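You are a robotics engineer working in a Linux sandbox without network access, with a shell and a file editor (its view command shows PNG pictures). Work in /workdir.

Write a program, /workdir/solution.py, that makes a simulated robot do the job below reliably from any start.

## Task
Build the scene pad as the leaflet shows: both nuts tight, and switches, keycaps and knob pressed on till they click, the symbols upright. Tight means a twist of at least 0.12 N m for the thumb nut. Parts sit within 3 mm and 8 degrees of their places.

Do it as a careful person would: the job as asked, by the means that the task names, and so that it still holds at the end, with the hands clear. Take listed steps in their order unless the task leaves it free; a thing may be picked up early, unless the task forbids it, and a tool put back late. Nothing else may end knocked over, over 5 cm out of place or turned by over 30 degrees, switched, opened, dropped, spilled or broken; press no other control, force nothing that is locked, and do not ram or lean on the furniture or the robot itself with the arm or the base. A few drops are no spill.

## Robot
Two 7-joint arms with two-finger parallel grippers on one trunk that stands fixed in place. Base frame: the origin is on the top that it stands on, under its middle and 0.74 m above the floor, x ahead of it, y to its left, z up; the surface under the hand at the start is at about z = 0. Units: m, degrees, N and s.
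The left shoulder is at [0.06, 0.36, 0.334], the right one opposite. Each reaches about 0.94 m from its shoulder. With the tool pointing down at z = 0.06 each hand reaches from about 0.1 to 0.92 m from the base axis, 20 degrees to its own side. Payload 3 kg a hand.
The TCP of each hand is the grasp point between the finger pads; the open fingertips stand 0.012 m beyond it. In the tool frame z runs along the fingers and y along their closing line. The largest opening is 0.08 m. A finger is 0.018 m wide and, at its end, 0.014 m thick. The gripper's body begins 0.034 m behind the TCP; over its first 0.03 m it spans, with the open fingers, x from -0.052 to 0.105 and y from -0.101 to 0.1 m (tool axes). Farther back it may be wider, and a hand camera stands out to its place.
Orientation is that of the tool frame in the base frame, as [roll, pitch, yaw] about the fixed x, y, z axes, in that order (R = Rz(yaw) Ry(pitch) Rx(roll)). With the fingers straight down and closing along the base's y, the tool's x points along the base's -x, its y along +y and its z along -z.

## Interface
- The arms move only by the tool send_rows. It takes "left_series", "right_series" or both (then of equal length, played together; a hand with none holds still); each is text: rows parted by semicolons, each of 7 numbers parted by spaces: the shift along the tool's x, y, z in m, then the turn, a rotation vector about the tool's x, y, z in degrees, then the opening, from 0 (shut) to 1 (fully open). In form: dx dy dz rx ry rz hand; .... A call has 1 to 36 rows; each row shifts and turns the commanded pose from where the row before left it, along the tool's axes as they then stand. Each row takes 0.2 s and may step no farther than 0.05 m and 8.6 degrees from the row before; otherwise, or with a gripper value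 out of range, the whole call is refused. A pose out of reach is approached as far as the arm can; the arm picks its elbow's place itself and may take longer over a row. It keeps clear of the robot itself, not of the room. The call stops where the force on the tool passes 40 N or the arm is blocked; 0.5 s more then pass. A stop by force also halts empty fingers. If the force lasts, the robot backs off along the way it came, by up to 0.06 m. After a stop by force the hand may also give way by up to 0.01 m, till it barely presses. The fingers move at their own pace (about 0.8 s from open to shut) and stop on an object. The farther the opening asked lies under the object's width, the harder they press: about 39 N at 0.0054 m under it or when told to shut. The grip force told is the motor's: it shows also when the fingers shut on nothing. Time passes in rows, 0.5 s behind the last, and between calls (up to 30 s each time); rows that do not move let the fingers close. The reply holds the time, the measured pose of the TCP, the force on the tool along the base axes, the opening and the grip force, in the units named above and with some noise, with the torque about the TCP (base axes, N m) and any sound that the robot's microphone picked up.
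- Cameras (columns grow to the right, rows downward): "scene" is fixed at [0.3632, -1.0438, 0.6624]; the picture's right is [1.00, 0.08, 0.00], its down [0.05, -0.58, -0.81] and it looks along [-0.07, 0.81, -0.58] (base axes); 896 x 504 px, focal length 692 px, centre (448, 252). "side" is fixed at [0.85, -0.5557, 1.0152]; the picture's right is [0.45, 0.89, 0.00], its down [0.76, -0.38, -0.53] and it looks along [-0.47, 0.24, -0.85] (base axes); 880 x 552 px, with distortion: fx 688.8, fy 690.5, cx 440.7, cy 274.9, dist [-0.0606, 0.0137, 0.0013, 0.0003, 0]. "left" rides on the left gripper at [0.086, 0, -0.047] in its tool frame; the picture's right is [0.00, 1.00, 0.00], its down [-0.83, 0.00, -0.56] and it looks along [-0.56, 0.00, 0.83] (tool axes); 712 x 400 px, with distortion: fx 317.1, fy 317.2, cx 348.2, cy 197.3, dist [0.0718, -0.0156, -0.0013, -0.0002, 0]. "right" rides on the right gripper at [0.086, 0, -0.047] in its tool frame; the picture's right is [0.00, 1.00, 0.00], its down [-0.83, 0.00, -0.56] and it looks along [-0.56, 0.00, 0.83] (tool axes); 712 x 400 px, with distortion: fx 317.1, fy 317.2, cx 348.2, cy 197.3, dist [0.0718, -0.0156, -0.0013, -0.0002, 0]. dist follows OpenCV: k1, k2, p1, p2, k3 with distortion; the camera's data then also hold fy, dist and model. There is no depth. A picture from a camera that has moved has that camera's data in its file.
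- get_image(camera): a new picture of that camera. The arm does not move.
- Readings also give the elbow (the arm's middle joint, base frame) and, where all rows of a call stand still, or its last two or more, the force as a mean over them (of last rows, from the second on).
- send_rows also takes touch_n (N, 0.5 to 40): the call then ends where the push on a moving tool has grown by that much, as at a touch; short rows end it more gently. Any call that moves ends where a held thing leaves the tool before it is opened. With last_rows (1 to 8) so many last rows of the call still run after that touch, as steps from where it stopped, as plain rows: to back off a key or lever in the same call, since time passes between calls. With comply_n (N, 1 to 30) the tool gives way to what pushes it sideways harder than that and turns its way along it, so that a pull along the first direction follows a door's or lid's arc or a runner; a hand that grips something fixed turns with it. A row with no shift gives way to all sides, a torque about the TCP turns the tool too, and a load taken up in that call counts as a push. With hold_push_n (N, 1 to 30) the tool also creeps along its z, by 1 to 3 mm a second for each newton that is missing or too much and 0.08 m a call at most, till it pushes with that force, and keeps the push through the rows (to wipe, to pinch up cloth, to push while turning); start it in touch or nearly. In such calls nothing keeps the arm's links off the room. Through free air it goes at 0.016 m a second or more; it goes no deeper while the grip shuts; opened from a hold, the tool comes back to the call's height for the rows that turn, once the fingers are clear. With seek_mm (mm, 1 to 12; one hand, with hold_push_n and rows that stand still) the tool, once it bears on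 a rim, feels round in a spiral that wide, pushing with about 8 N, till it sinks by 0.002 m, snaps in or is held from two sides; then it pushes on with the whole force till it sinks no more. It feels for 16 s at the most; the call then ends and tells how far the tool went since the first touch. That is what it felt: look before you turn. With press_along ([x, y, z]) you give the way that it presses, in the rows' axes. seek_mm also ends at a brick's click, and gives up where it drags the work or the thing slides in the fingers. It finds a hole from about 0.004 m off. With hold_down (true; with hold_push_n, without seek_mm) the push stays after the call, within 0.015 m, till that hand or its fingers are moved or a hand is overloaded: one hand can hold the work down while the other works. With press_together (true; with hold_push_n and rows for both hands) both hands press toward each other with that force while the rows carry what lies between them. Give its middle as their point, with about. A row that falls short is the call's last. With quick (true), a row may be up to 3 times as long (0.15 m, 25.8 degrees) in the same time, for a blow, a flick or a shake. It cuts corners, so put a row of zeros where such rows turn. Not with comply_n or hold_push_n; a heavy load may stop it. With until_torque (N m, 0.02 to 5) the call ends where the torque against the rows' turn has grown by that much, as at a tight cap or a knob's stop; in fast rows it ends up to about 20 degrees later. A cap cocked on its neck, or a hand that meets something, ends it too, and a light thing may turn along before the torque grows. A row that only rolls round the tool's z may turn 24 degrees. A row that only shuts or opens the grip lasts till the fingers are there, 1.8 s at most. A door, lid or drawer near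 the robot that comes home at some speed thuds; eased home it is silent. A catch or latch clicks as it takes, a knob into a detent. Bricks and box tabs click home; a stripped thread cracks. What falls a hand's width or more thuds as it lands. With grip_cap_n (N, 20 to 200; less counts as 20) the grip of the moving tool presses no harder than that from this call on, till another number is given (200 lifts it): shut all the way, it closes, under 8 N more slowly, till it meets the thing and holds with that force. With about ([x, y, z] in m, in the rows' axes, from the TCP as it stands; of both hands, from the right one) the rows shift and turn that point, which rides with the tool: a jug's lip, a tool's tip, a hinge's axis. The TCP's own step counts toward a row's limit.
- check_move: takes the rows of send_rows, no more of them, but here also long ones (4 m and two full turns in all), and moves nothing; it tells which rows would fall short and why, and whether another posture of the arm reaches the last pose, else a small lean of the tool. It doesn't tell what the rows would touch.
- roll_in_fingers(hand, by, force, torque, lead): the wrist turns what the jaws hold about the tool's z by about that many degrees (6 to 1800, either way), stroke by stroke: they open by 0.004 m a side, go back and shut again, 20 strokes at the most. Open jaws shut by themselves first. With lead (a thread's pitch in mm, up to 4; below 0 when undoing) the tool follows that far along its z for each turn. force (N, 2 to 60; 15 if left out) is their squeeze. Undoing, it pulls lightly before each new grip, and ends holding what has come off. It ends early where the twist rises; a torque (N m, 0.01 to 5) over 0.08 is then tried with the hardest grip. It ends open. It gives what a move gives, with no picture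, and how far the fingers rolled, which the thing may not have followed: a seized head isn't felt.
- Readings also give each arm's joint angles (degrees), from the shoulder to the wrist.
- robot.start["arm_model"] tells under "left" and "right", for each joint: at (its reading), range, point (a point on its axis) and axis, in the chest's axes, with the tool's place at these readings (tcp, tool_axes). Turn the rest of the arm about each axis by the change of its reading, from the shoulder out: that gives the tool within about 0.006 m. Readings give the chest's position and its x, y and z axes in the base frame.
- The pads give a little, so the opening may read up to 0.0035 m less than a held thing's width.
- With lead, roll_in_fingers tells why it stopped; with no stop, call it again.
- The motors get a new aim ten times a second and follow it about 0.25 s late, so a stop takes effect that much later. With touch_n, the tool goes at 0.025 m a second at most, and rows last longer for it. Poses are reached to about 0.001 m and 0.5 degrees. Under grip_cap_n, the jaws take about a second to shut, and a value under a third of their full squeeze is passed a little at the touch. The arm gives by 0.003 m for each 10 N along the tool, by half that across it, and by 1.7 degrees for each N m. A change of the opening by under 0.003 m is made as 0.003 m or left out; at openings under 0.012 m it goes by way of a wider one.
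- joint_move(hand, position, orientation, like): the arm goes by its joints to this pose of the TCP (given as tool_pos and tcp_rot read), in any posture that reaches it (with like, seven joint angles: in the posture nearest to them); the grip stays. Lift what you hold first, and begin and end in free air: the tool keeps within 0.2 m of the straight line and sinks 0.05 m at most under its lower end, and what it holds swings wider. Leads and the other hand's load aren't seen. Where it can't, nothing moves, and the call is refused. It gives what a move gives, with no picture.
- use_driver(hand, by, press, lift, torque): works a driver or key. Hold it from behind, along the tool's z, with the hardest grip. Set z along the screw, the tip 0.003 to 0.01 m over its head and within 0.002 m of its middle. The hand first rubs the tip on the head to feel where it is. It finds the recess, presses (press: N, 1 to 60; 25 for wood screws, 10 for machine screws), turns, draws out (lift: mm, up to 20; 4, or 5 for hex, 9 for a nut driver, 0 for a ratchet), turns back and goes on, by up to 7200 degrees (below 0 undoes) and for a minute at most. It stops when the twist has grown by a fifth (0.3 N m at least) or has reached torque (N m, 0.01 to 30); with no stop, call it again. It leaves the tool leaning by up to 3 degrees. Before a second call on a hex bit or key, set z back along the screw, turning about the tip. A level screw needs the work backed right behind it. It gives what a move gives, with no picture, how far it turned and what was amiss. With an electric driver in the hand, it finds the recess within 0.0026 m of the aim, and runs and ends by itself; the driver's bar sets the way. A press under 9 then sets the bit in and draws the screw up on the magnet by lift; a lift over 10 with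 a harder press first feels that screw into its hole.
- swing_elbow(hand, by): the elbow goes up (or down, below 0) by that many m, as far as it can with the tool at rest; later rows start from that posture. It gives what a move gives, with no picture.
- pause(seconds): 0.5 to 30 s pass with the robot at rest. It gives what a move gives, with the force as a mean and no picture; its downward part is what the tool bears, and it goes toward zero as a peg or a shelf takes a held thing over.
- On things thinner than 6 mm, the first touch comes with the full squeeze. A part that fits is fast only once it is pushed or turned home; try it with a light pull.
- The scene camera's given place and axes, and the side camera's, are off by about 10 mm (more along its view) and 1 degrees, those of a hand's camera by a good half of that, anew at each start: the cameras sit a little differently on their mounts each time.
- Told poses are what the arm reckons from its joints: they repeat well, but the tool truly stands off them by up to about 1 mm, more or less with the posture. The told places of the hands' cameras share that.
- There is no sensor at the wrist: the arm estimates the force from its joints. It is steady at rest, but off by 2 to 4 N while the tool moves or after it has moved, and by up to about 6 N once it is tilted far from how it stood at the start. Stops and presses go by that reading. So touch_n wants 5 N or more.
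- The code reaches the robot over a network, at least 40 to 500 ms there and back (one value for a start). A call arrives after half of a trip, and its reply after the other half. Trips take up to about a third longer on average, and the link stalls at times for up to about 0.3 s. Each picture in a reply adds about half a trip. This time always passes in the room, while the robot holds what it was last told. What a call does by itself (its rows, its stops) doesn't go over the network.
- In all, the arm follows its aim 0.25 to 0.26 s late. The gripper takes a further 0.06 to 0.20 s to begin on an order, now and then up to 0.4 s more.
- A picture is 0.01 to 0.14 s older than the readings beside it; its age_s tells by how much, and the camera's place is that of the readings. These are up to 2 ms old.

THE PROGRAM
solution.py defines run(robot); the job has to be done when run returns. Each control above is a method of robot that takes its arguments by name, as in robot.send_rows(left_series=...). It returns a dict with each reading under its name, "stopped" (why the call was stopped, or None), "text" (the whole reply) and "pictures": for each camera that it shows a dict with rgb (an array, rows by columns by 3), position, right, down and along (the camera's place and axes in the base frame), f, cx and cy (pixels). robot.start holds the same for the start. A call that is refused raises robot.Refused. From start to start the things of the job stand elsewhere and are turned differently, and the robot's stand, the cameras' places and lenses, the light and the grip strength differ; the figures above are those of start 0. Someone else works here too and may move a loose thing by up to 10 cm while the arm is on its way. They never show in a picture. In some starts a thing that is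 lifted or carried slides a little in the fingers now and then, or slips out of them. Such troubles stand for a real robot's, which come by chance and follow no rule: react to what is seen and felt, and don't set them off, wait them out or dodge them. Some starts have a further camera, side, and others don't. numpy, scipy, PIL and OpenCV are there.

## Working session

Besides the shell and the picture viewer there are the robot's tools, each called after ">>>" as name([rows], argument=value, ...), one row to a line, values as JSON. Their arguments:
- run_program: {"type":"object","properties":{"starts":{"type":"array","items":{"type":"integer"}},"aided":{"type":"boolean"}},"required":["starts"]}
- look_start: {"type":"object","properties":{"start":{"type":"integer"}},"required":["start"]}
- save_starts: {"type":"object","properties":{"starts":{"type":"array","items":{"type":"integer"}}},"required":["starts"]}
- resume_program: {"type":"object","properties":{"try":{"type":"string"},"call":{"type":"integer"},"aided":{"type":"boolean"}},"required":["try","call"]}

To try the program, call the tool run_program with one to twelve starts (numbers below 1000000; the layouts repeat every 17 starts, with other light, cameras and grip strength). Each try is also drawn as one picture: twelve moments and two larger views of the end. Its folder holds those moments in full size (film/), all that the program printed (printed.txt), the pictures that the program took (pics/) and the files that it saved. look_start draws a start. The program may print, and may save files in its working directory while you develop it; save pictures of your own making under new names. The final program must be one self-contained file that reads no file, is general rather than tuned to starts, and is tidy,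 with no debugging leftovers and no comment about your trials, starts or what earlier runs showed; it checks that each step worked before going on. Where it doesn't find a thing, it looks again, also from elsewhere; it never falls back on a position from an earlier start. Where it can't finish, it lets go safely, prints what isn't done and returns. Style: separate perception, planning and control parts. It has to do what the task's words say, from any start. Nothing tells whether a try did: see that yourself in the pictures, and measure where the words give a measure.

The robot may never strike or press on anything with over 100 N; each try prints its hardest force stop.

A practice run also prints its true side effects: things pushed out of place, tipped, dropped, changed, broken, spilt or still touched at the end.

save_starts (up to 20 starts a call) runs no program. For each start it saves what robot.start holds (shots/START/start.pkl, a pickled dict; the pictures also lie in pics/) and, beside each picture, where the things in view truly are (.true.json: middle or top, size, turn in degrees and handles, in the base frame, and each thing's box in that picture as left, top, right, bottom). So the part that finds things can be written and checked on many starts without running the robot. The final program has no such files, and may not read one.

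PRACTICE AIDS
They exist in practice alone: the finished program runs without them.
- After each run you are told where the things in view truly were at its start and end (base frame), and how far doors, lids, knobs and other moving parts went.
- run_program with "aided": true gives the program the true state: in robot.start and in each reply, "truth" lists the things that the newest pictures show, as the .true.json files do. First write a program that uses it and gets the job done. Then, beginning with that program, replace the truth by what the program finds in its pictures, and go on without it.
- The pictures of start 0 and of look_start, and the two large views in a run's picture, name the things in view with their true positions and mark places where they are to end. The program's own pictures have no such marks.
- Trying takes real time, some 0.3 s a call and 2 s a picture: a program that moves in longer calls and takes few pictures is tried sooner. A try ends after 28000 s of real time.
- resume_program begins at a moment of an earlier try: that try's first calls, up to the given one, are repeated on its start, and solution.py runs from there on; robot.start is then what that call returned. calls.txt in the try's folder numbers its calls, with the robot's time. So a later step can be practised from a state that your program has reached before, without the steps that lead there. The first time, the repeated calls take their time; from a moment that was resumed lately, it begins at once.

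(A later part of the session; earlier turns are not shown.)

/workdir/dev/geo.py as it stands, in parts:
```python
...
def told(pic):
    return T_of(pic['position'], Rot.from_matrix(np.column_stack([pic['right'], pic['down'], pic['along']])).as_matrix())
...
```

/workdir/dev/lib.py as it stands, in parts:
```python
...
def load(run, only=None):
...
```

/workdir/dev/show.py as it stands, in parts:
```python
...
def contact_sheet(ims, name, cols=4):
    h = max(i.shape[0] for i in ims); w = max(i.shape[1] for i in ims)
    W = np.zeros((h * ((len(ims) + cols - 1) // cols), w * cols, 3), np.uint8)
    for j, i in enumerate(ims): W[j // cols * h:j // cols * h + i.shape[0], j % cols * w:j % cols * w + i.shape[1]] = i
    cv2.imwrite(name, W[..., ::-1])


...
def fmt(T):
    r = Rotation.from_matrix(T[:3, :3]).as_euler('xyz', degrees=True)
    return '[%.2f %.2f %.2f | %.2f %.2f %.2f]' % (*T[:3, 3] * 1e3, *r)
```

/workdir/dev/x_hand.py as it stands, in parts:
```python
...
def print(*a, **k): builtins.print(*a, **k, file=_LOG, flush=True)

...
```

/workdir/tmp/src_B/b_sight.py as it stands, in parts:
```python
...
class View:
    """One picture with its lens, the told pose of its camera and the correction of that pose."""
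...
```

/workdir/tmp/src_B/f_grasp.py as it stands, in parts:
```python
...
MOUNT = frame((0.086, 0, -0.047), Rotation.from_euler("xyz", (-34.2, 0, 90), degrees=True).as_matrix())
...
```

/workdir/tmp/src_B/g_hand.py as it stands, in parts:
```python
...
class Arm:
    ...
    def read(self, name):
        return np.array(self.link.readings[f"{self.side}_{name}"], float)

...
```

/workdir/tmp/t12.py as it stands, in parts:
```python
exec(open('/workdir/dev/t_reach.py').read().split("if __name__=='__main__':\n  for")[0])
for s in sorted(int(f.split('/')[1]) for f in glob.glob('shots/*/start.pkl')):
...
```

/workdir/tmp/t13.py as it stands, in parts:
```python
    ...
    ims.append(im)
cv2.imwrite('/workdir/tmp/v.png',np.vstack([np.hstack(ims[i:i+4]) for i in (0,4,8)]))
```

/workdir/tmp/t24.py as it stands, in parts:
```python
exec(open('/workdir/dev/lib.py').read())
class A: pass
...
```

>>> run_program(starts=[119,120,121,122,124,126,128,130,131,132,133,134], aided=false)

```text
start 119: the program ran to its end; ended at 2011 s after 1049 calls; force stops 0; side effects: none; picture: runs/053_start119/film.png
truly, at the start (base frame, m): scene pad board middle [0.399, -0.084, 0.012], turned -39.0 degrees; switch plate middle [0.204, 0.007, 0.015], turned -23.0 degrees; thumb nut middle [0.428, -0.256, 0.006], turned 136.0 degrees; thumb nut middle [0.505, -0.188, 0.006], turned 92.0 degrees; key switch middle [0.317, -0.329, 0.008], turned -54.0 degrees; key switch middle [0.395, -0.42, 0.008], turned 49.0 degrees; key switch middle [0.464, -0.313, 0.008], turned 138.0 degrees; key switch middle [0.433, -0.211, 0.008], turned -68.0 degrees; key switch middle [0.258, -0.416, 0.008], turned 111.0 degrees; key switch middle [0.223, -0.282, 0.008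], turned 42.0 degrees; record keycap middle [0.217, -0.465, 0.005], turned -7.0 degrees; play keycap middle [0.55, -0.365, 0.005], turned 21.0 degrees; pause keycap middle [0.492, -0.407, 0.005], turned -6.0 degrees; stop keycap middle [0.399, -0.285, 0.005], turned 77.0 degrees; plus keycap middle [0.347, -0.402, 0.005], turned 143.0 degrees; minus keycap middle [0.555, -0.211, 0.005], turned 10.0 degrees
truly, at the end (base frame, m): scene pad board middle [0.305, -0.195, 0.024], turned -47.0 degrees; switch plate middle [0.303, -0.196, 0.018], turned -47.0 degrees; thumb nut middle [0.265, -0.136, 0.026], turned 135.0 degrees; thumb nut middle [0.36, -0.239, 0.026], turned 57.0 degrees; key switch middle [0.304, -0.17, 0.023], turned -47.0 degrees; key switch middle [0.278, -0.194, 0.023], turned -137.0 degrees; key switch middle [0.32, -0.188, 0.023], turned 133.0 degrees; key switch middle [0.295, -0.212, 0.023], turned -137.0 degrees; key switch middle [0.262, -0.177, 0.023], turned 43.0 degrees; key switch middle [0.288, -0.153, 0.023], turned 133.0 degrees; record keycap middle [0.288, -0.153, 0.032], turned 133.0 degrees; play keycap middle [0.304, -0.17, 0.032], turned -47.0 degrees; pause keycap middle [0.32, -0.188, 0.032], turned 133.0 degrees; stop keycap middle [0.262, -0.177, 0.032], turned 43.0 degrees; plus keycap middle [0.278, -0.194, 0.032], turned 42.0 degrees; minus keycap middle [0.295, -0.212, 0.032], turned -48.0 degrees
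The scene pad is built.

start 120: the program ran to its end; ended at 2114 s after 1007 calls; force stops 0; side effects: none; picture: runs/053_start120/film.png
truly, at the start (base frame, m): scene pad board middle [0.281, 0.378, 0.012], turned 52.0 degrees; switch plate middle [0.5, 0.301, 0.015], turned -134.0 degrees; thumb nut middle [0.325, 0.075, 0.006], turned -156.0 degrees; thumb nut middle [0.174, 0.118, 0.006], turned 171.0 degrees; key switch middle [0.375, 0.085, 0.008], turned 2.0 degrees; key switch middle [0.269, -0.013, 0.008], turned 82.0 degrees; key switch middle [0.112, 0.059, 0.008], turned -19.0 degrees; key switch middle [0.213, -0.16, 0.008], turned -15.0 degrees; key switch middle [0.201, 0.23, 0.008], turned -178.0 degrees; record keycap middle [0.385, 0.286, 0.005], turned -98.0 degrees; play keycap middle [0.172, -0.02, 0.005], turned -25.0 degrees; pause keycap middle [0.144, -0.055, 0.005], turned -37.0 degrees; stop keycap middle [0.209, -0.055, 0.005], turned 101.0 degrees; plus keycap middle [0.398, 0.187, 0.005], turned 166.0 degrees; minus keycap middle [0.198, 0.303, 0.005], turned -107.0 degrees; volume knob middle [0.063, 0.052, 0.008], turned -125.0 degrees
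truly, at the end (base frame, m): scene pad board middle [0.302, 0.192, 0.024], turned -135.0 degrees; switch plate middle [0.302, 0.192, 0.018], turned -135.0 degrees; thumb nut middle [0.36, 0.233, 0.026], turned 168.0 degrees; thumb nut middle [0.261, 0.135, 0.026], turned 136.0 degrees; key switch middle [0.344, 0.209, 0.023], turned 135.0 degrees; key switch middle [0.285, 0.201, 0.023], turned 135.0 degrees; key switch middle [0.327, 0.193, 0.023], turned 45.0 degrees; record keycap middle [0.344, 0.209, 0.032], turned -135.0 degrees; play keycap middle [0.327, 0.193, 0.032], turned -136.0 degrees; pause keycap middle [0.31, 0.176, 0.032], turned -135.0 degrees; stop keycap middle [0.319, 0.234, 0.032], turned 44.0 degrees; plus keycap middle [0.302, 0.217, 0.032], turned -135.0 degrees; minus keycap middle [0.285, 0.201, 0.032], turned 45.0 degrees; volume knob middle [0.275, 0.165, 0.035], turned 83.0 degrees; tied cable coil middle [0.537, -0.254, 0.72], turned -135.0 degrees
The scene pad is built.

start 121: the program ran to its end; ended at 1797 s after 1001 calls; force stops 1, the hardest at 40 N; side effects: none; picture: runs/053_start121/film.png
truly, at the start (base frame, m): scene pad board middle [0.162, 0.097, 0.012], turned 126.0 degrees; switch plate middle [0.396, 0.053, 0.015], turned -97.0 degrees; thumb nut middle [0.361, -0.128, 0.006], turned 57.0 degrees; thumb nut middle [0.152, -0.181, 0.006], turned 160.0 degrees; key switch middle [0.055, -0.121, 0.008], turned 6.0 degrees; key switch middle [0.21, -0.261, 0.008], turned -79.0 degrees; key switch middle [0.423, -0.143, 0.008], turned -106.0 degrees; key switch middle [0.195, -0.162, 0.008], turned -18.0 degrees; key switch middle [0.266, -0.37, 0.008], turned -110.0 degrees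; key switch middle [0.204, -0.198, 0.008], turned -80.0 degrees; record keycap middle [0.153, -0.262, 0.005], turned 172.0 degrees; play keycap middle [0.324, -0.429, 0.005], turned 5.0 degrees; pause keycap middle [0.101, -0.117, 0.005], turned -40.0 degrees; stop keycap middle [0.409, -0.196, 0.005], turned -161.0 degrees; plus keycap middle [0.225, -0.484, 0.005], turned -136.0 degrees; minus keycap middle [0.333, -0.319, 0.005], turned 127.0 degrees
truly, at the end (base frame, m): scene pad board middle [0.276, -0.148, 0.024], turned -92.0 degrees; switch plate middle [0.276, -0.148, 0.018], turned -91.0 degrees; thumb nut middle [0.286, -0.218, 0.026], turned 33.0 degrees; thumb nut middle [0.289, -0.078, 0.026], turned 172.0 degrees; key switch middle [0.259, -0.106, 0.023], turned 179.0 degrees; key switch middle [0.294, -0.106, 0.023], turned -1.0 degrees; key switch middle [0.259, -0.13, 0.023], turned 179.0 degrees; key switch middle [0.258, -0.154, 0.023], turned 89.0 degrees; key switch middle [0.293, -0.154, 0.023], turned -1.0 degrees; key switch middle [0.294, -0.13, 0.023], turned -91.0 degrees; record keycap middle [0.294, -0.106, 0.032], turned -92.0 degrees; play keycap middle [0.294, -0.13, 0.032], turned -91.0 degrees; pause keycap middle [0.293, -0.154, 0.032], turned 89.0 degrees; stop keycap middle [0.259, -0.106, 0.032], turned 88.0 degrees; plus keycap middle [0.259, -0.13, 0.032], turned -1.0 degrees; minus keycap middle [0.258, -0.154, 0.032], turned 89.0 degrees
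Trying another way, as the fingers missed the nut.
The scene pad is built.

start 122: the program ran to its end; ended at 1619 s after 949 calls; force stops 1, the hardest at 40 N; side effects: none; picture: runs/053_start122/film.png
truly, at the start (base frame, m): scene pad board middle [0.197, 0.06, 0.012], turned -17.0 degrees; switch plate middle [0.345, 0.14, 0.015], turned -101.0 degrees; thumb nut middle [0.247, -0.239, 0.006], turned 48.0 degrees; thumb nut middle [0.075, -0.045, 0.006], turned -155.0 degrees; key switch middle [0.317, -0.126, 0.008], turned 77.0 degrees; key switch middle [0.312, -0.197, 0.008], turned -67.0 degrees; key switch middle [0.404, -0.082, 0.008], turned 78.0 degrees; key switch middle [0.185, -0.381, 0.008], turned -132.0 degrees; key switch middle [0.113, -0.141, 0.008], turned -113.0 degrees; key switch middle [0.047, -0.145, 0.008], turned 69.0 degrees; record keycap middle [0.245, -0.475, 0.005], turned -40.0 degrees; play keycap middle [0.307, -0.019, 0.005], turned 54.0 degrees; pause keycap middle [0.092, -0.19, 0.005], turned 51.0 degrees; stop keycap middle [0.358, -0.013, 0.005], turned -138.0 degrees; plus keycap middle [0.373, -0.213, 0.005], turned 123.0 degrees; minus keycap middle [0.33, -0.33, 0.005], turned 24.0 degrees
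truly, at the end (base frame, m): scene pad board middle [0.232, -0.108, 0.024], turned -99.0 degrees; switch plate middle [0.231, -0.109, 0.018], turned -99.0 degrees; thumb nut middle [0.254, -0.041, 0.026], turned 48.0 degrees; thumb nut middle [0.233, -0.179, 0.026], turned 173.0 degrees; key switch middle [0.255, -0.07, 0.023], turned 81.0 degrees; key switch middle [0.221, -0.064, 0.023], turned -99.0 degrees; key switch middle [0.213, -0.112, 0.023], turned -9.0 degrees; key switch middle [0.248, -0.117, 0.023], turned -9.0 degrees; key switch middle [0.252, -0.094, 0.023], turned 171.0 degrees; key switch middle [0.217, -0.088, 0.023], turned 81.0 degrees; record keycap middle [0.255, -0.07, 0.032], turned 171.0 degrees; play keycap middle [0.252, -0.094, 0.032], turned -99.0 degrees; pause keycap middle [0.248, -0.117, 0.032], turned 81.0 degrees; stop keycap middle [0.221, -0.064, 0.032], turned 172.0 degrees; plus keycap middle [0.217, -0.088, 0.032], turned 171.0 degrees; minus keycap middle [0.213, -0.112, 0.032], turned 81.0 degrees
Setback: the pad wasn't where it had been.
The scene pad is built.

start 124: the program ran to its end; ended at 2096 s after 1173 calls; force stops 1, the hardest at 40 N; side effects: none; picture: runs/053_start124/film.png
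truly, at the start (base frame, m): scene pad board middle [0.117, -0.095, 0.012], turned -90.0 degrees; switch plate middle [0.296, 0.035, 0.015], turned -91.0 degrees; thumb nut middle [0.461, -0.039, 0.006], turned 53.0 degrees; thumb nut middle [0.18, 0.123, 0.006], turned -60.0 degrees; key switch middle [0.414, -0.129, 0.008], turned -111.0 degrees; key switch middle [0.199, -0.38, 0.008], turned 108.0 degrees; key switch middle [0.327, -0.375, 0.008], turned 165.0 degrees; key switch middle [0.352, -0.444, 0.008], turned 112.0 degrees; key switch middle [0.424, -0.339, 0.008], turned -159.0 degrees; key switch middle [0.454, -0.255, 0.008], turned -97.0 degrees; record keycap middle [0.364, -0.169, 0.005], turned 87.0 degrees; play keycap middle [0.108, -0.483, 0.005], turned -44.0 degrees; pause keycap middle [0.243, -0.407, 0.005], turned -53.0 degrees; stop keycap middle [0.245, -0.512, 0.005], turned -67.0 degrees; plus keycap middle [0.443, -0.495, 0.005], turned -152.0 degrees; minus keycap middle [0.411, -0.072, 0.005], turned -40.0 degrees
truly, at the end (base frame, m): scene pad board middle [0.275, -0.148, 0.024], turned -92.0 degrees; switch plate middle [0.274, -0.148, 0.018], turned -92.0 degrees; thumb nut middle [0.289, -0.079, 0.026], turned -1.0 degrees; thumb nut middle [0.284, -0.219, 0.026], turned 67.0 degrees; key switch middle [0.292, -0.131, 0.023], turned 178.0 degrees; key switch middle [0.258, -0.106, 0.023], turned 178.0 degrees; key switch middle [0.291, -0.155, 0.023], turned -92.0 degrees; key switch middle [0.257, -0.13, 0.023], turned -2.0 degrees; key switch middle [0.256, -0.154, 0.023], turned 88.0 degrees; key switch middle [0.293, -0.107, 0.023], turned 178.0 degrees; record keycap middle [0.293, -0.107, 0.032], turned -2.0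 degrees; play keycap middle [0.292, -0.131, 0.032], turned -92.0 degrees; pause keycap middle [0.291, -0.155, 0.032], turned -92.0 degrees; stop keycap middle [0.258, -0.106, 0.032], turned -1.0 degrees; plus keycap middle [0.257, -0.13, 0.032], turned 178.0 degrees; minus keycap middle [0.256, -0.154, 0.032], turned -92.0 degrees
Setback: the plus slipped out of the fingers.
The scene pad is built.

start 126: the program ran to its end; ended at 1792 s after 1064 calls; force stops 0; side effects: none; picture: runs/053_start126/film.png
truly, at the start (base frame, m): scene pad board middle [0.155, 0.129, 0.012], turned -154.0 degrees; switch plate middle [0.394, 0.084, 0.015], turned -85.0 degrees; thumb nut middle [0.377, -0.43, 0.006], turned -163.0 degrees; thumb nut middle [0.119, -0.198, 0.006], turned 72.0 degrees; key switch middle [0.195, -0.161, 0.008], turned 14.0 degrees; key switch middle [0.29, -0.012, 0.008], turned -17.0 degrees; key switch middle [0.071, -0.181, 0.008], turned 39.0 degrees; key switch middle [0.282, -0.398, 0.008], turned 129.0 degrees; key switch middle [0.513, -0.462, 0.008], turned 39.0 degrees; key switch middle [0.294, -0.337, 0.008], turned -99.0 degrees; record keycap middle [0.314, -0.298, 0.005], turned 176.0 degrees; play keycap middle [0.197, -0.214, 0.005], turned 79.0 degrees; pause keycap middle [0.128, -0.251, 0.005], turned -96.0 degrees; stop keycap middle [0.388, -0.195, 0.005], turned -29.0 degrees; plus keycap middle [0.256, -0.287, 0.005], turned 24.0 degrees; minus keycap middle [0.452, -0.176, 0.005], turned 18.0 degrees
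truly, at the end (base frame, m): scene pad board middle [0.275, -0.153, 0.024], turned -92.0 degrees; switch plate middle [0.276, -0.153, 0.018], turned -92.0 degrees; thumb nut middle [0.285, -0.222, 0.026], turned -97.0 degrees; thumb nut middle [0.29, -0.083, 0.026], turned 85.0 degrees; key switch middle [0.293, -0.159, 0.023], turned -2.0 degrees; key switch middle [0.295, -0.111, 0.023], turned -2.0 degrees; key switch middle [0.259, -0.134, 0.023], turned -2.0 degrees; key switch middle [0.26, -0.11, 0.023], turned -2.0 degrees; key switch middle [0.258, -0.158, 0.023], turned -92.0 degrees; key switch middle [0.294, -0.135, 0.023], turned -92.0 degrees; record keycap middle [0.295, -0.111, 0.032], turned 178.0 degrees; play keycap middle [0.294, -0.135, 0.032], turned -92.0 degrees; pause keycap middle [0.293, -0.159, 0.032], turned -91.0 degrees; stop keycap middle [0.26, -0.11, 0.032], turned -92.0 degrees; plus keycap middle [0.259, -0.134, 0.032], turned 88.0 degrees; minus keycap middle [0.258, -0.158, 0.032], turned -92.0 degrees
Trying another way, as the left hand can't get at the pause this way.
Trying another way, as the left hand can't get at the pause this way.
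Setback: the pause slipped out of the fingers.
Trying another way, as the left hand can't get at the pause this way.
The scene pad is built.

start 128: the program ran to its end; ended at 2389 s after 1441 calls; force stops 0; side effects: none; picture: runs/053_start128/film.png
truly, at the start (base frame, m): scene pad board middle [0.07, 0.146, 0.012], turned 97.0 degrees; switch plate middle [0.363, 0.225, 0.015], turned -72.0 degrees; thumb nut middle [0.256, -0.164, 0.006], turned -44.0 degrees; thumb nut middle [0.165, -0.189, 0.006], turned -163.0 degrees; key switch middle [0.057, -0.205, 0.008], turned -146.0 degrees; key switch middle [0.301, -0.175, 0.008], turned 133.0 degrees; key switch middle [0.371, -0.14, 0.008], turned 27.0 degrees; key switch middle [0.131, -0.264, 0.008], turned -165.0 degrees; key switch middle [0.373, -0.102, 0.008], turned -18.0 degrees; key switch middle [0.368, 0.063, 0.008], turned 97.0 degrees; record keycap middle [0.114, -0.041, 0.005], turned -157.0 degrees; play keycap middle [0.399, -0.204, 0.005], turned -105.0 degrees; pause keycap middle [0.268, -0.24, 0.005], turned -145.0 degrees; stop keycap middle [0.143, -0.001, 0.005], turned 0.0 degrees; plus keycap middle [0.087, -0.082, 0.005], turned 142.0 degrees; minus keycap middle [0.251, -0.401, 0.005], turned 71.0 degrees
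truly, at the end (base frame, m): scene pad board middle [0.226, 0.004, 0.024], turned -92.0 degrees; switch plate middle [0.226, 0.003, 0.018], turned -92.0 degrees; thumb nut middle [0.24, 0.073, 0.026], turned -66.0 degrees; thumb nut middle [0.235, -0.067, 0.026], turned -152.0 degrees; key switch middle [0.243, -0.003, 0.023], turned 88.0 degrees; key switch middle [0.209, 0.022, 0.023], turned -2.0 degrees; key switch middle [0.208, -0.002, 0.023], turned 178.0 degrees; key switch middle [0.244, 0.021, 0.023], turned -2.0 degrees; key switch middle [0.21, 0.046, 0.023], turned -2.0 degrees; record keycap middle [0.245, 0.045, 0.032], turned 178.0 degrees; play keycap middle [0.244, 0.021, 0.032], turned -92.0 degrees; pause keycap middle [0.243, -0.003, 0.032], turned -92.0 degrees; stop keycap middle [0.21, 0.046, 0.032], turned 88.0 degrees; plus keycap middle [0.209, 0.022, 0.032], turned -92.0 degrees; minus keycap middle [0.208, -0.002, 0.032], turned -92.0 degrees; volume knob middle [0.224, -0.034, 0.035], turned 82.0 degrees
Setback: the nut isn't where it was.
Trying another way, as the left hand can't get at the switch this way.
Trying another way, as the left hand can't get at the switch this way.
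Trying another way, as the left hand can't get at the switch this way.
Trying another way, as the left hand can't get at the switch this way.
Setback: the minus couldn't be taken.
The scene pad is built.

start 130: the program ran to its end; ended at 2302 s after 1299 calls; force stops 0; side effects: none; picture: runs/053_start130/film.png
truly, at the start (base frame, m): scene pad board middle [0.078, -0.175, 0.012], turned 69.0 degrees; switch plate middle [0.21, 0.054, 0.015], turned -30.0 degrees; thumb nut middle [0.207, -0.124, 0.006], turned 117.0 degrees; thumb nut middle [0.258, -0.46, 0.006], turned 159.0 degrees; key switch middle [0.248, -0.263, 0.008], turned 161.0 degrees; key switch middle [0.373, -0.375, 0.008], turned -39.0 degrees; key switch middle [0.458, -0.472, 0.008], turned -137.0 degrees; key switch middle [0.315, -0.355, 0.008], turned -150.0 degrees; key switch middle [0.276, -0.288, 0.008], turned 10.0 degrees; key switch middle [0.544, -0.282, 0.008], turned -59.0 degrees; record keycap middle [0.409, -0.477, 0.005], turned 32.0 degrees; play keycap middle [0.391, -0.175, 0.005], turned 51.0 degrees; pause keycap middle [0.491, -0.408, 0.005], turned -59.0 degrees; stop keycap middle [0.496, -0.175, 0.005], turned -124.0 degrees; plus keycap middle [0.481, -0.245, 0.005], turned 82.0 degrees; minus keycap middle [0.188, -0.217, 0.005], turned -180.0 degrees
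truly, at the end (base frame, m): scene pad board middle [0.303, -0.194, 0.024], turned -48.0 degrees; switch plate middle [0.303, -0.194, 0.018], turned -48.0 degrees; thumb nut middle [0.265, -0.133, 0.026], turned 139.0 degrees; thumb nut middle [0.358, -0.238, 0.026], turned 74.0 degrees; key switch middle [0.304, -0.169, 0.023], turned 42.0 degrees; key switch middle [0.32, -0.187, 0.023], turned -48.0 degrees; key switch middle [0.278, -0.192, 0.023], turned 42.0 degrees; key switch middle [0.288, -0.151, 0.023], turned -138.0 degrees; key switch middle [0.294, -0.21, 0.023], turned 42.0 degrees; key switch middle [0.262, -0.174, 0.023], turned 132.0 degrees; record keycap middle [0.288, -0.151, 0.032], turned -138.0 degrees; play keycap middle [0.304, -0.169, 0.032], turned -48.0 degrees; pause keycap middle [0.32, -0.187, 0.032], turned -48.0 degrees; stop keycap middle [0.262, -0.174, 0.032], turned 132.0 degrees; plus keycap middle [0.278, -0.192, 0.032], turned 132.0 degrees; minus keycap middle [0.294, -0.21, 0.032], turned 132.0 degrees
Setback: the board slipped out of the fingers.
Setback: the switch isn't where it was.
Setback: the plus slipped out of the fingers.
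The scene pad is built.

start 131: the program ran to its end; ended at 2118 s after 1100 calls; force stops 2, the hardest at 40 N; side effects: none; picture: runs/053_start131/film.png
truly, at the start (base frame, m): scene pad board middle [0.066, 0.212, 0.012], turned -153.0 degrees; switch plate middle [0.286, 0.228, 0.015], turned -88.0 degrees; thumb nut middle [0.259, -0.267, 0.006], turned 157.0 degrees; thumb nut middle [0.204, -0.306, 0.006], turned 109.0 degrees; key switch middle [0.083, -0.083, 0.008], turned 100.0 degrees; key switch middle [0.123, -0.062, 0.008], turned -73.0 degrees; key switch middle [0.064, 0.052, 0.008], turned 24.0 degrees; key switch middle [0.322, -0.198, 0.008], turned -61.0 degrees; key switch middle [0.253, -0.178, 0.008], turned -29.0 degrees; key switch middle [0.038, -0.199, 0.008], turned -11.0 degrees; record keycap middle [0.267, -0.224, 0.005], turned -87.0 degrees; play keycap middle [0.321, -0.04, 0.005], turned 93.0 degrees; pause keycap middle [0.247, -0.36, 0.005], turned -7.0 degrees; stop keycap middle [0.267, -0.131, 0.005], turned 14.0 degrees; plus keycap middle [0.361, -0.229, 0.005], turned 42.0 degrees; minus keycap middle [0.313, -0.321, 0.005], turned -115.0 degrees
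truly, at the end (base frame, m): scene pad board middle [0.228, 0.002, 0.024], turned -92.0 degrees; switch plate middle [0.228, 0.002, 0.018], turned -92.0 degrees; thumb nut middle [0.242, 0.072, 0.026], turned 168.0 degrees; thumb nut middle [0.238, -0.068, 0.026], turned -33.0 degrees; key switch middle [0.246, 0.02, 0.023], turned -92.0 degrees; key switch middle [0.21, -0.003, 0.023], turned 88.0 degrees; key switch middle [0.245, -0.004, 0.023], turned -92.0 degrees; key switch middle [0.211, 0.021, 0.023], turned -2.0 degrees; record keycap middle [0.247, 0.044, 0.032], turned -92.0 degrees; play keycap middle [0.246, 0.02, 0.032], turned -91.0 degrees; pause keycap middle [0.245, -0.004, 0.032], turned 88.0 degrees; stop keycap middle [0.212, 0.045, 0.032], turned -2.0 degrees; plus keycap middle [0.211, 0.021, 0.032], turned -1.0 degrees; minus keycap middle [0.21, -0.003, 0.032], turned -92.0 degrees; volume knob middle [0.226, -0.036, 0.035], turned 54.0 degrees
Setback: the board isn't where it was.
The scene pad is built.

start 132: the program ran to its end; ended at 2113 s after 1252 calls; force stops 0; side effects: none; picture: runs/053_start132/film.png
truly, at the start (base frame, m): scene pad board middle [0.11, -0.182, 0.012], turned -2.0 degrees; switch plate middle [0.422, -0.027, 0.015], turned -78.0 degrees; thumb nut middle [0.229, -0.507, 0.006], turned -152.0 degrees; thumb nut middle [0.174, -0.014, 0.006], turned 46.0 degrees; key switch middle [0.185, -0.475, 0.008], turned -19.0 degrees; key switch middle [0.295, -0.446, 0.008], turned -136.0 degrees; key switch middle [0.111, -0.593, 0.008], turned -4.0 degrees; key switch middle [0.319, -0.557, 0.008], turned -91.0 degrees; key switch middle [0.238, -0.378, 0.008], turned 152.0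 degrees; key switch middle [0.349, -0.253, 0.008], turned 74.0 degrees; record keycap middle [0.397, -0.329, 0.005], turned -166.0 degrees; play keycap middle [0.232, -0.122, 0.005], turned -113.0 degrees; pause keycap middle [0.208, -0.259, 0.005], turned -162.0 degrees; stop keycap middle [0.435, -0.19, 0.005], turned 55.0 degrees; plus keycap middle [0.345, -0.445, 0.005], turned 11.0 degrees; minus keycap middle [0.413, -0.26, 0.005], turned 78.0 degrees
truly, at the end (base frame, m): scene pad board middle [0.277, -0.255, 0.024], turned -93.0 degrees; switch plate middle [0.276, -0.255, 0.018], turned -93.0 degrees; thumb nut middle [0.285, -0.325, 0.026], turned 0.0 degrees; thumb nut middle [0.292, -0.185, 0.026], turned 53.0 degrees; key switch middle [0.261, -0.212, 0.023], turned -3.0 degrees; key switch middle [0.293, -0.262, 0.023], turned 177.0 degrees; key switch middle [0.259, -0.236, 0.023], turned -93.0 degrees; key switch middle [0.258, -0.26, 0.023], turned -93.0 degrees; key switch middle [0.294, -0.238, 0.023], turned 177.0 degrees; key switch middle [0.296, -0.214, 0.023], turned 177.0 degrees; record keycap middle [0.296, -0.214, 0.032], turned 177.0 degrees; play keycap middle [0.294, -0.238, 0.032], turned -94.0 degrees; pause keycap middle [0.293, -0.262, 0.032], turned -93.0 degrees; stop keycap middle [0.261, -0.212, 0.032], turned -3.0 degrees; plus keycap middle [0.259, -0.236, 0.032], turned -93.0 degrees; minus keycap middle [0.258, -0.26, 0.032], turned 87.0 degrees
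Setback: the board slipped out of the fingers.
Setback: the switch isn't where it was.
The scene pad is built.

start 133: the program ran to its end; ended at 1926 s after 1144 calls; force stops 0; side effects: none; picture: runs/053_start133/film.png
truly, at the start (base frame, m): scene pad board middle [0.184, 0.051, 0.022], turned -121.0 degrees; switch plate middle [0.31, 0.058, 0.015], turned -85.0 degrees; thumb nut middle [0.294, -0.379, 0.006], turned -91.0 degrees; thumb nut middle [0.391, 0.002, 0.006], turned -133.0 degrees; key switch middle [0.351, -0.07, 0.008], turned -151.0 degrees; key switch middle [0.346, -0.329, 0.008], turned 44.0 degrees; key switch middle [0.178, -0.078, 0.008], turned -30.0 degrees; key switch middle [0.357, -0.381, 0.008], turned -143.0 degrees; key switch middle [0.075, -0.211, 0.008], turned -1.0 degrees; record keycap middle [0.363, -0.134, 0.005], turned -80.0 degrees; play keycap middle [0.432, -0.392, 0.005], turned 91.0 degrees; pause keycap middle [0.345, -0.244, 0.005], turned -57.0 degrees; stop keycap middle [0.114, -0.255, 0.005], turned 84.0 degrees; plus keycap middle [0.354, -0.468, 0.005], turned 92.0 degrees; minus keycap middle [0.108, -0.168, 0.005], turned -69.0 degrees; volume knob middle [0.26, -0.461, 0.008], turned -26.0 degrees
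truly, at the end (base frame, m): scene pad board middle [0.273, -0.152, 0.024], turned -93.0 degrees; switch plate middle [0.274, -0.152, 0.018], turned -93.0 degrees; thumb nut middle [0.282, -0.222, 0.026], turned -84.0 degrees; thumb nut middle [0.289, -0.082, 0.026], turned 174.0 degrees; key switch middle [0.258, -0.109, 0.023], turned -93.0 degrees; key switch middle [0.257, -0.133, 0.023], turned 87.0 degrees; key switch middle [0.293, -0.111, 0.023], turned -3.0 degrees; key switch middle [0.292, -0.135, 0.023], turned 87.0 degrees; key switch middle [0.256, -0.157, 0.023], turned 87.0 degrees; key switch middle [0.291, -0.159, 0.023], turned -3.0 degrees; record keycap middle [0.293, -0.111, 0.032], turned 178.0 degrees; play keycap middle [0.292, -0.135, 0.032], turned -92.0 degrees; pause keycap middle [0.291, -0.159, 0.032], turned -93.0 degrees; stop keycap middle [0.258, -0.109, 0.032], turned -2.0 degrees; plus keycap middle [0.257, -0.133, 0.032], turned -3.0 degrees; minus keycap middle [0.256, -0.157, 0.032], turned -93.0 degrees
Trying another way, as the left hand can't get at the stop this way.
The scene pad is built.

start 134: the program ran to its end; ended at 3177 s after 1860 calls; force stops 2, the hardest at 40 N; side effects: none; picture: runs/053_start134/film.png
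truly, at the start (base frame, m): scene pad board middle [0.316, 0.431, 0.017], turned -166.0 degrees; switch plate middle [0.458, 0.341, 0.015], turned -166.0 degrees; thumb nut middle [0.06, 0.235, 0.006], turned 98.0 degrees; thumb nut middle [0.129, 0.151, 0.006], turned -57.0 degrees; key switch middle [0.305, -0.093, 0.008], turned 131.0 degrees; key switch middle [0.082, 0.1, 0.008], turned -129.0 degrees; key switch middle [0.264, -0.118, 0.008], turned -96.0 degrees; key switch middle [0.18, 0.025, 0.008], turned -58.0 degrees; key switch middle [0.425, 0.193, 0.008], turned 131.0 degrees; key switch middle [0.224, 0.244, 0.008], turned 162.0 degrees; record keycap middle [0.146, -0.037, 0.005], turned 165.0 degrees; play keycap middle [0.02, 0.111, 0.005], turned 145.0 degrees; pause keycap middle [0.393, 0.125, 0.005], turned 86.0 degrees; stop keycap middle [0.231, 0.318, 0.005], turned -21.0 degrees; plus keycap middle [0.128, 0.081, 0.005], turned -15.0 degrees; minus keycap middle [0.097, 0.007, 0.005], turned -151.0 degrees
truly, at the end (base frame, m): scene pad board middle [0.3, 0.193, 0.024], turned -136.0 degrees; switch plate middle [0.3, 0.193, 0.018], turned -136.0 degrees; thumb nut middle [0.258, 0.135, 0.026], turned 141.0 degrees; thumb nut middle [0.359, 0.233, 0.026], turned -83.0 degrees; key switch middle [0.325, 0.193, 0.023], turned 134.0 degrees; key switch middle [0.301, 0.218, 0.023], turned 44.0 degrees; key switch middle [0.284, 0.201, 0.023], turned -46.0 degrees; key switch middle [0.318, 0.235, 0.023], turned -46.0 degrees; key switch middle [0.308, 0.176, 0.023], turned 134.0 degrees; key switch middle [0.343, 0.21, 0.023], turned 44.0 degrees; record keycap middle [0.343, 0.21, 0.032], turned 44.0 degrees; play keycap middle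 [0.325, 0.193, 0.032], turned -136.0 degrees; pause keycap middle [0.308, 0.176, 0.032], turned -136.0 degrees; stop keycap middle [0.37, 0.123, 0.005], turned 44.0 degrees; plus keycap middle [0.128, 0.081, 0.005], turned -15.0 degrees; minus keycap middle [0.097, 0.007, 0.005], turned -151.0 degrees
Setback: the switch slipped out of the fingers.
Setback: the play doesn't sit well in the fingers.
Setback: the play doesn't sit well in the fingers.
Setback: the play doesn't sit well in the fingers.
Setback: the play doesn't sit well in the fingers.
Setback: the play doesn't sit well in the fingers.
Setback: the play slipped out of the fingers.
Setback: the play slipped out of the fingers.
Setback: the pause doesn't sit well in the fingers.
Setback: the pause doesn't sit well in the fingers.
Setback: the pause doesn't sit well in the fingers.
Setback: the pause slipped out of the fingers.
Setback: the pause slipped out of the fingers.
Setback: the stop doesn't sit well in the fingers.
Setback: the stop doesn't sit well in the fingers.
Setback: the stop doesn't sit well in the fingers.
Setback: the stop doesn't sit well in the fingers.
Setback: the stop doesn't sit well in the fingers.
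Setback: the stop slipped out of the fingers.
Setback: the stop doesn't sit well in the fingers.
Setback: the stop doesn't sit well in the fingers.
Setback: the stop doesn't sit well in the fingers.
Setback: the stop doesn't sit well in the fingers.
Giving up: trying again doesn't help.
Not done: stop cap, plus cap, minus cap, knob.
```

```bash
cd /workdir; cmp solution.py tmp/clean_B.py && echo same; ls runs/053_start134 runs/053_start134/film; ls runs/053_start134/pics | wc -l; ls runs/053_start134/pics | tail -6; tail -5 runs/053_start134/calls.txt | cut -c1-250
```

```text
same
runs/053_start134:
calls.txt
film
film.png
pics
printed.txt
solution.py

runs/053_start134/film:
00_0s.png
01_82s.png
02_140s.png
03_271s.png
04_415s.png
05_811s.png
06_1032s.png
07_1414s.png
08_1740s.png
09_2371s.png
10_2769s.png
11_3177s.png
748
989_right.json
989_right.png
992_right.json
992_right.png
995_right.json
995_right.png
1854 3169.4 s send_rows
1855 3170.3 s send_rows
1856 3172.1 s send_rows
1857 3174.3 s joint_move
1858 3176.5 s joint_move
```

View /workdir/runs/053_start134/film.png

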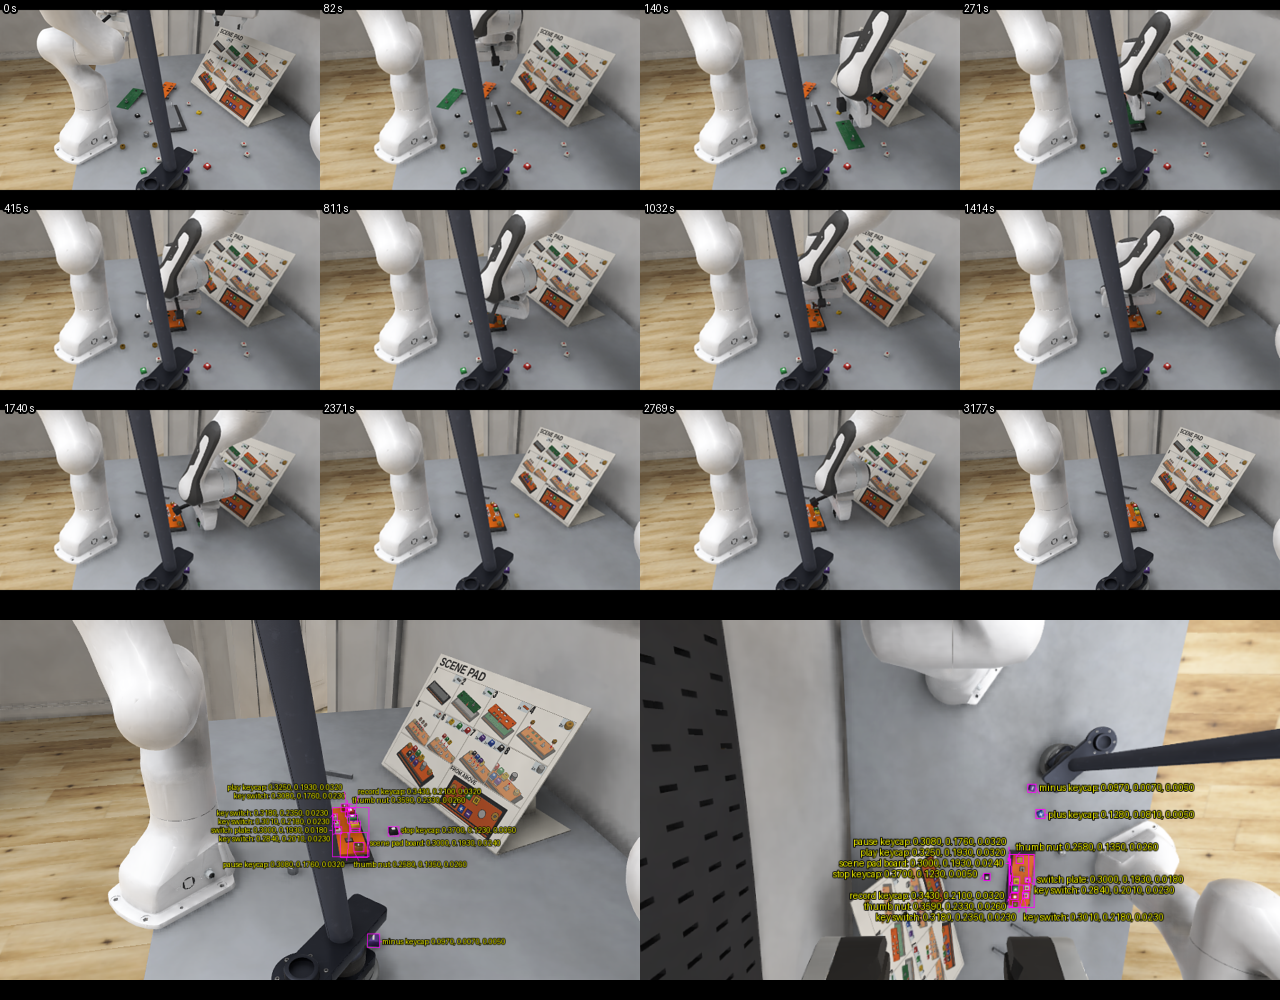

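```bash
cd /workdir; R=runs/053_start134; cat $R/pics/995_right.json; echo; tail -135 $R/calls.txt | awk '{printf "%s:%s ", $1, substr($4,1,5)}'; echo; ls $R/pics | grep png | sort -n | tail -30 | tr '\n' ' '
```

```text
{"position": [0.3863, 0.0189, 0.0782], "right": [-0.7104, -0.7038, 0.0024], "down": [-0.5799, 0.5873, 0.5646], "along": [-0.3989, 0.3997, -0.8254], "f": 317.1, "cx": 348.2, "cy": 197.3, "fy": 317.2, "dist": [0.0718, -0.0156, -0.0013, -0.0002, 0], "model": "radial", "age_s": 0.047}
1724:send_ 1725:get_i 1726:send_ 1727:send_ 1728:send_ 1729:send_ 1730:send_ 1731:joint 1732:get_i 1733:joint 1734:send_ 1735:get_i 1736:check 1737:send_ 1738:get_i 1739:send_ 1740:send_ 1741:send_ 1742:send_ 1743:send_ 1744:send_ 1745:send_ 1746:get_i 1747:send_ 1748:joint 1749:get_i 1750:send_ 1751:get_i 1752:send_ 1753:send_ 1754:send_ 1755:send_ 1756:send_ 1757:joint 1758:joint 1759:joint 1760:get_i 1761:joint 1762:get_i 1763:joint 1764:joint 1765:joint 1766:joint 1767:send_ 1768:get_i 1769:check 1770:send_ 1771:get_i 1772:send_ 1773:send_ 1774:send_ 1775:send_ 1776:send_ 1777:send_ 1778:send_ 1779:send_ 1780:get_i 1781:send_ 1782:get_i 1783:send_ 1784:get_i 1785:send_ 1786:send_ 1787:send_ 1788:send_ 1789:send_ 1790:joint 1791:joint 1792:joint 1793:get_i 1794:joint 1795:get_i 1796:joint 1797:joint 1798:joint 1799:joint 1800:send_ 1801:get_i 1802:check 1803:send_ 1804:get_i 1805:send_ 1806:send_ 1807:send_ 1808:send_ 1809:send_ 1810:send_ 1811:send_ 1812:send_ 1813:get_i 1814:send_ 1815:get_i 1816:send_ 1817:joint 1818:get_i 1819:send_ 1820:send_ 1821:send_ 1822:send_ 1823:send_ 1824:joint 1825:joint 1826:joint 1827:get_i 1828:joint 1829:get_i 1830:joint 1831:joint 1832:joint 1833:joint 1834:send_ 1835:get_i 1836:check 1837:send_ 1838:get_i 1839:send_ 1840:send_ 1841:send_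 1842:send_ 1843:send_ 1844:send_ 1845:send_ 1846:send_ 1847:get_i 1848:send_ 1849:get_i 1850:send_ 1851:get_i 1852:send_ 1853:send_ 1854:send_ 1855:send_ 1856:send_ 1857:joint 1858:joint 
1788_right.png 1799_right.png 1801_right.png 1808_right.png 1811_right.png 1814_right.png 1822_right.png 1825_right.png 1827_right.png 1836_left.png 1838_left.png 1844_right.png 1847_right.png 1856_right.png 1858_right.png 1860_right.png 1870_left.png 1872_left.png 1878_right.png 1881_right.png 1890_right.png 1892_right.png 1895_right.png 1904_left.png 1906_left.png 1912_right.png 1915_right.png 1924_right.png 1926_right.png 1928_right.png 
```

```bash
cd /workdir; R=runs/053_start134; cat > tmp/t25.py <<'EOF'
exec(open('/workdir/dev/lib.py').read())
import json,os
R='/workdir/runs/053_start134/pics/'
names=sorted((f[:-4] for f in os.listdir(R) if f.endswith('png')),key=lambda n:int(n.split('_')[0]))
def view(n):
    p=json.load(open(R+n+'.json')); p['rgb']=cv2.imread(R+n+'.png')[...,::-1]; return View(p)
if __name__=='__main__':
  ims=[]
  for n in names[-12:-3]:
    v=view(n); im=v.rgb.astype(np.uint8).copy(); cv2.putText(im,n,(5,20),0,0.7,(255,255,0),2); ims.append(im)
    print(n,fmt(v.told@inv(MOUNT)))
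  contact_sheet(ims,'/workdir/tmp/v.png',3)
EOF
python tmp/t25.py
```

```text
1878_right [371.16 121.78 85.62 | -179.93 0.08 -44.70]
1881_right [369.65 122.55 31.90 | -179.93 0.07 -44.68]
1890_right [370.15 122.05 84.73 | -179.94 0.08 -44.22]
1892_right [319.79 234.30 86.68 | 179.54 0.32 -135.62]
1895_right [370.19 121.31 85.31 | 179.44 0.14 134.13]
1904_left [324.51 170.51 188.05 | 179.93 -29.27 135.26]
1906_left [370.71 125.60 84.93 | -179.71 -0.12 90.17]
1912_right [372.14 121.16 85.64 | -179.82 0.16 133.92]
1915_right [371.06 121.48 31.34 | -179.83 0.16 133.94]
```

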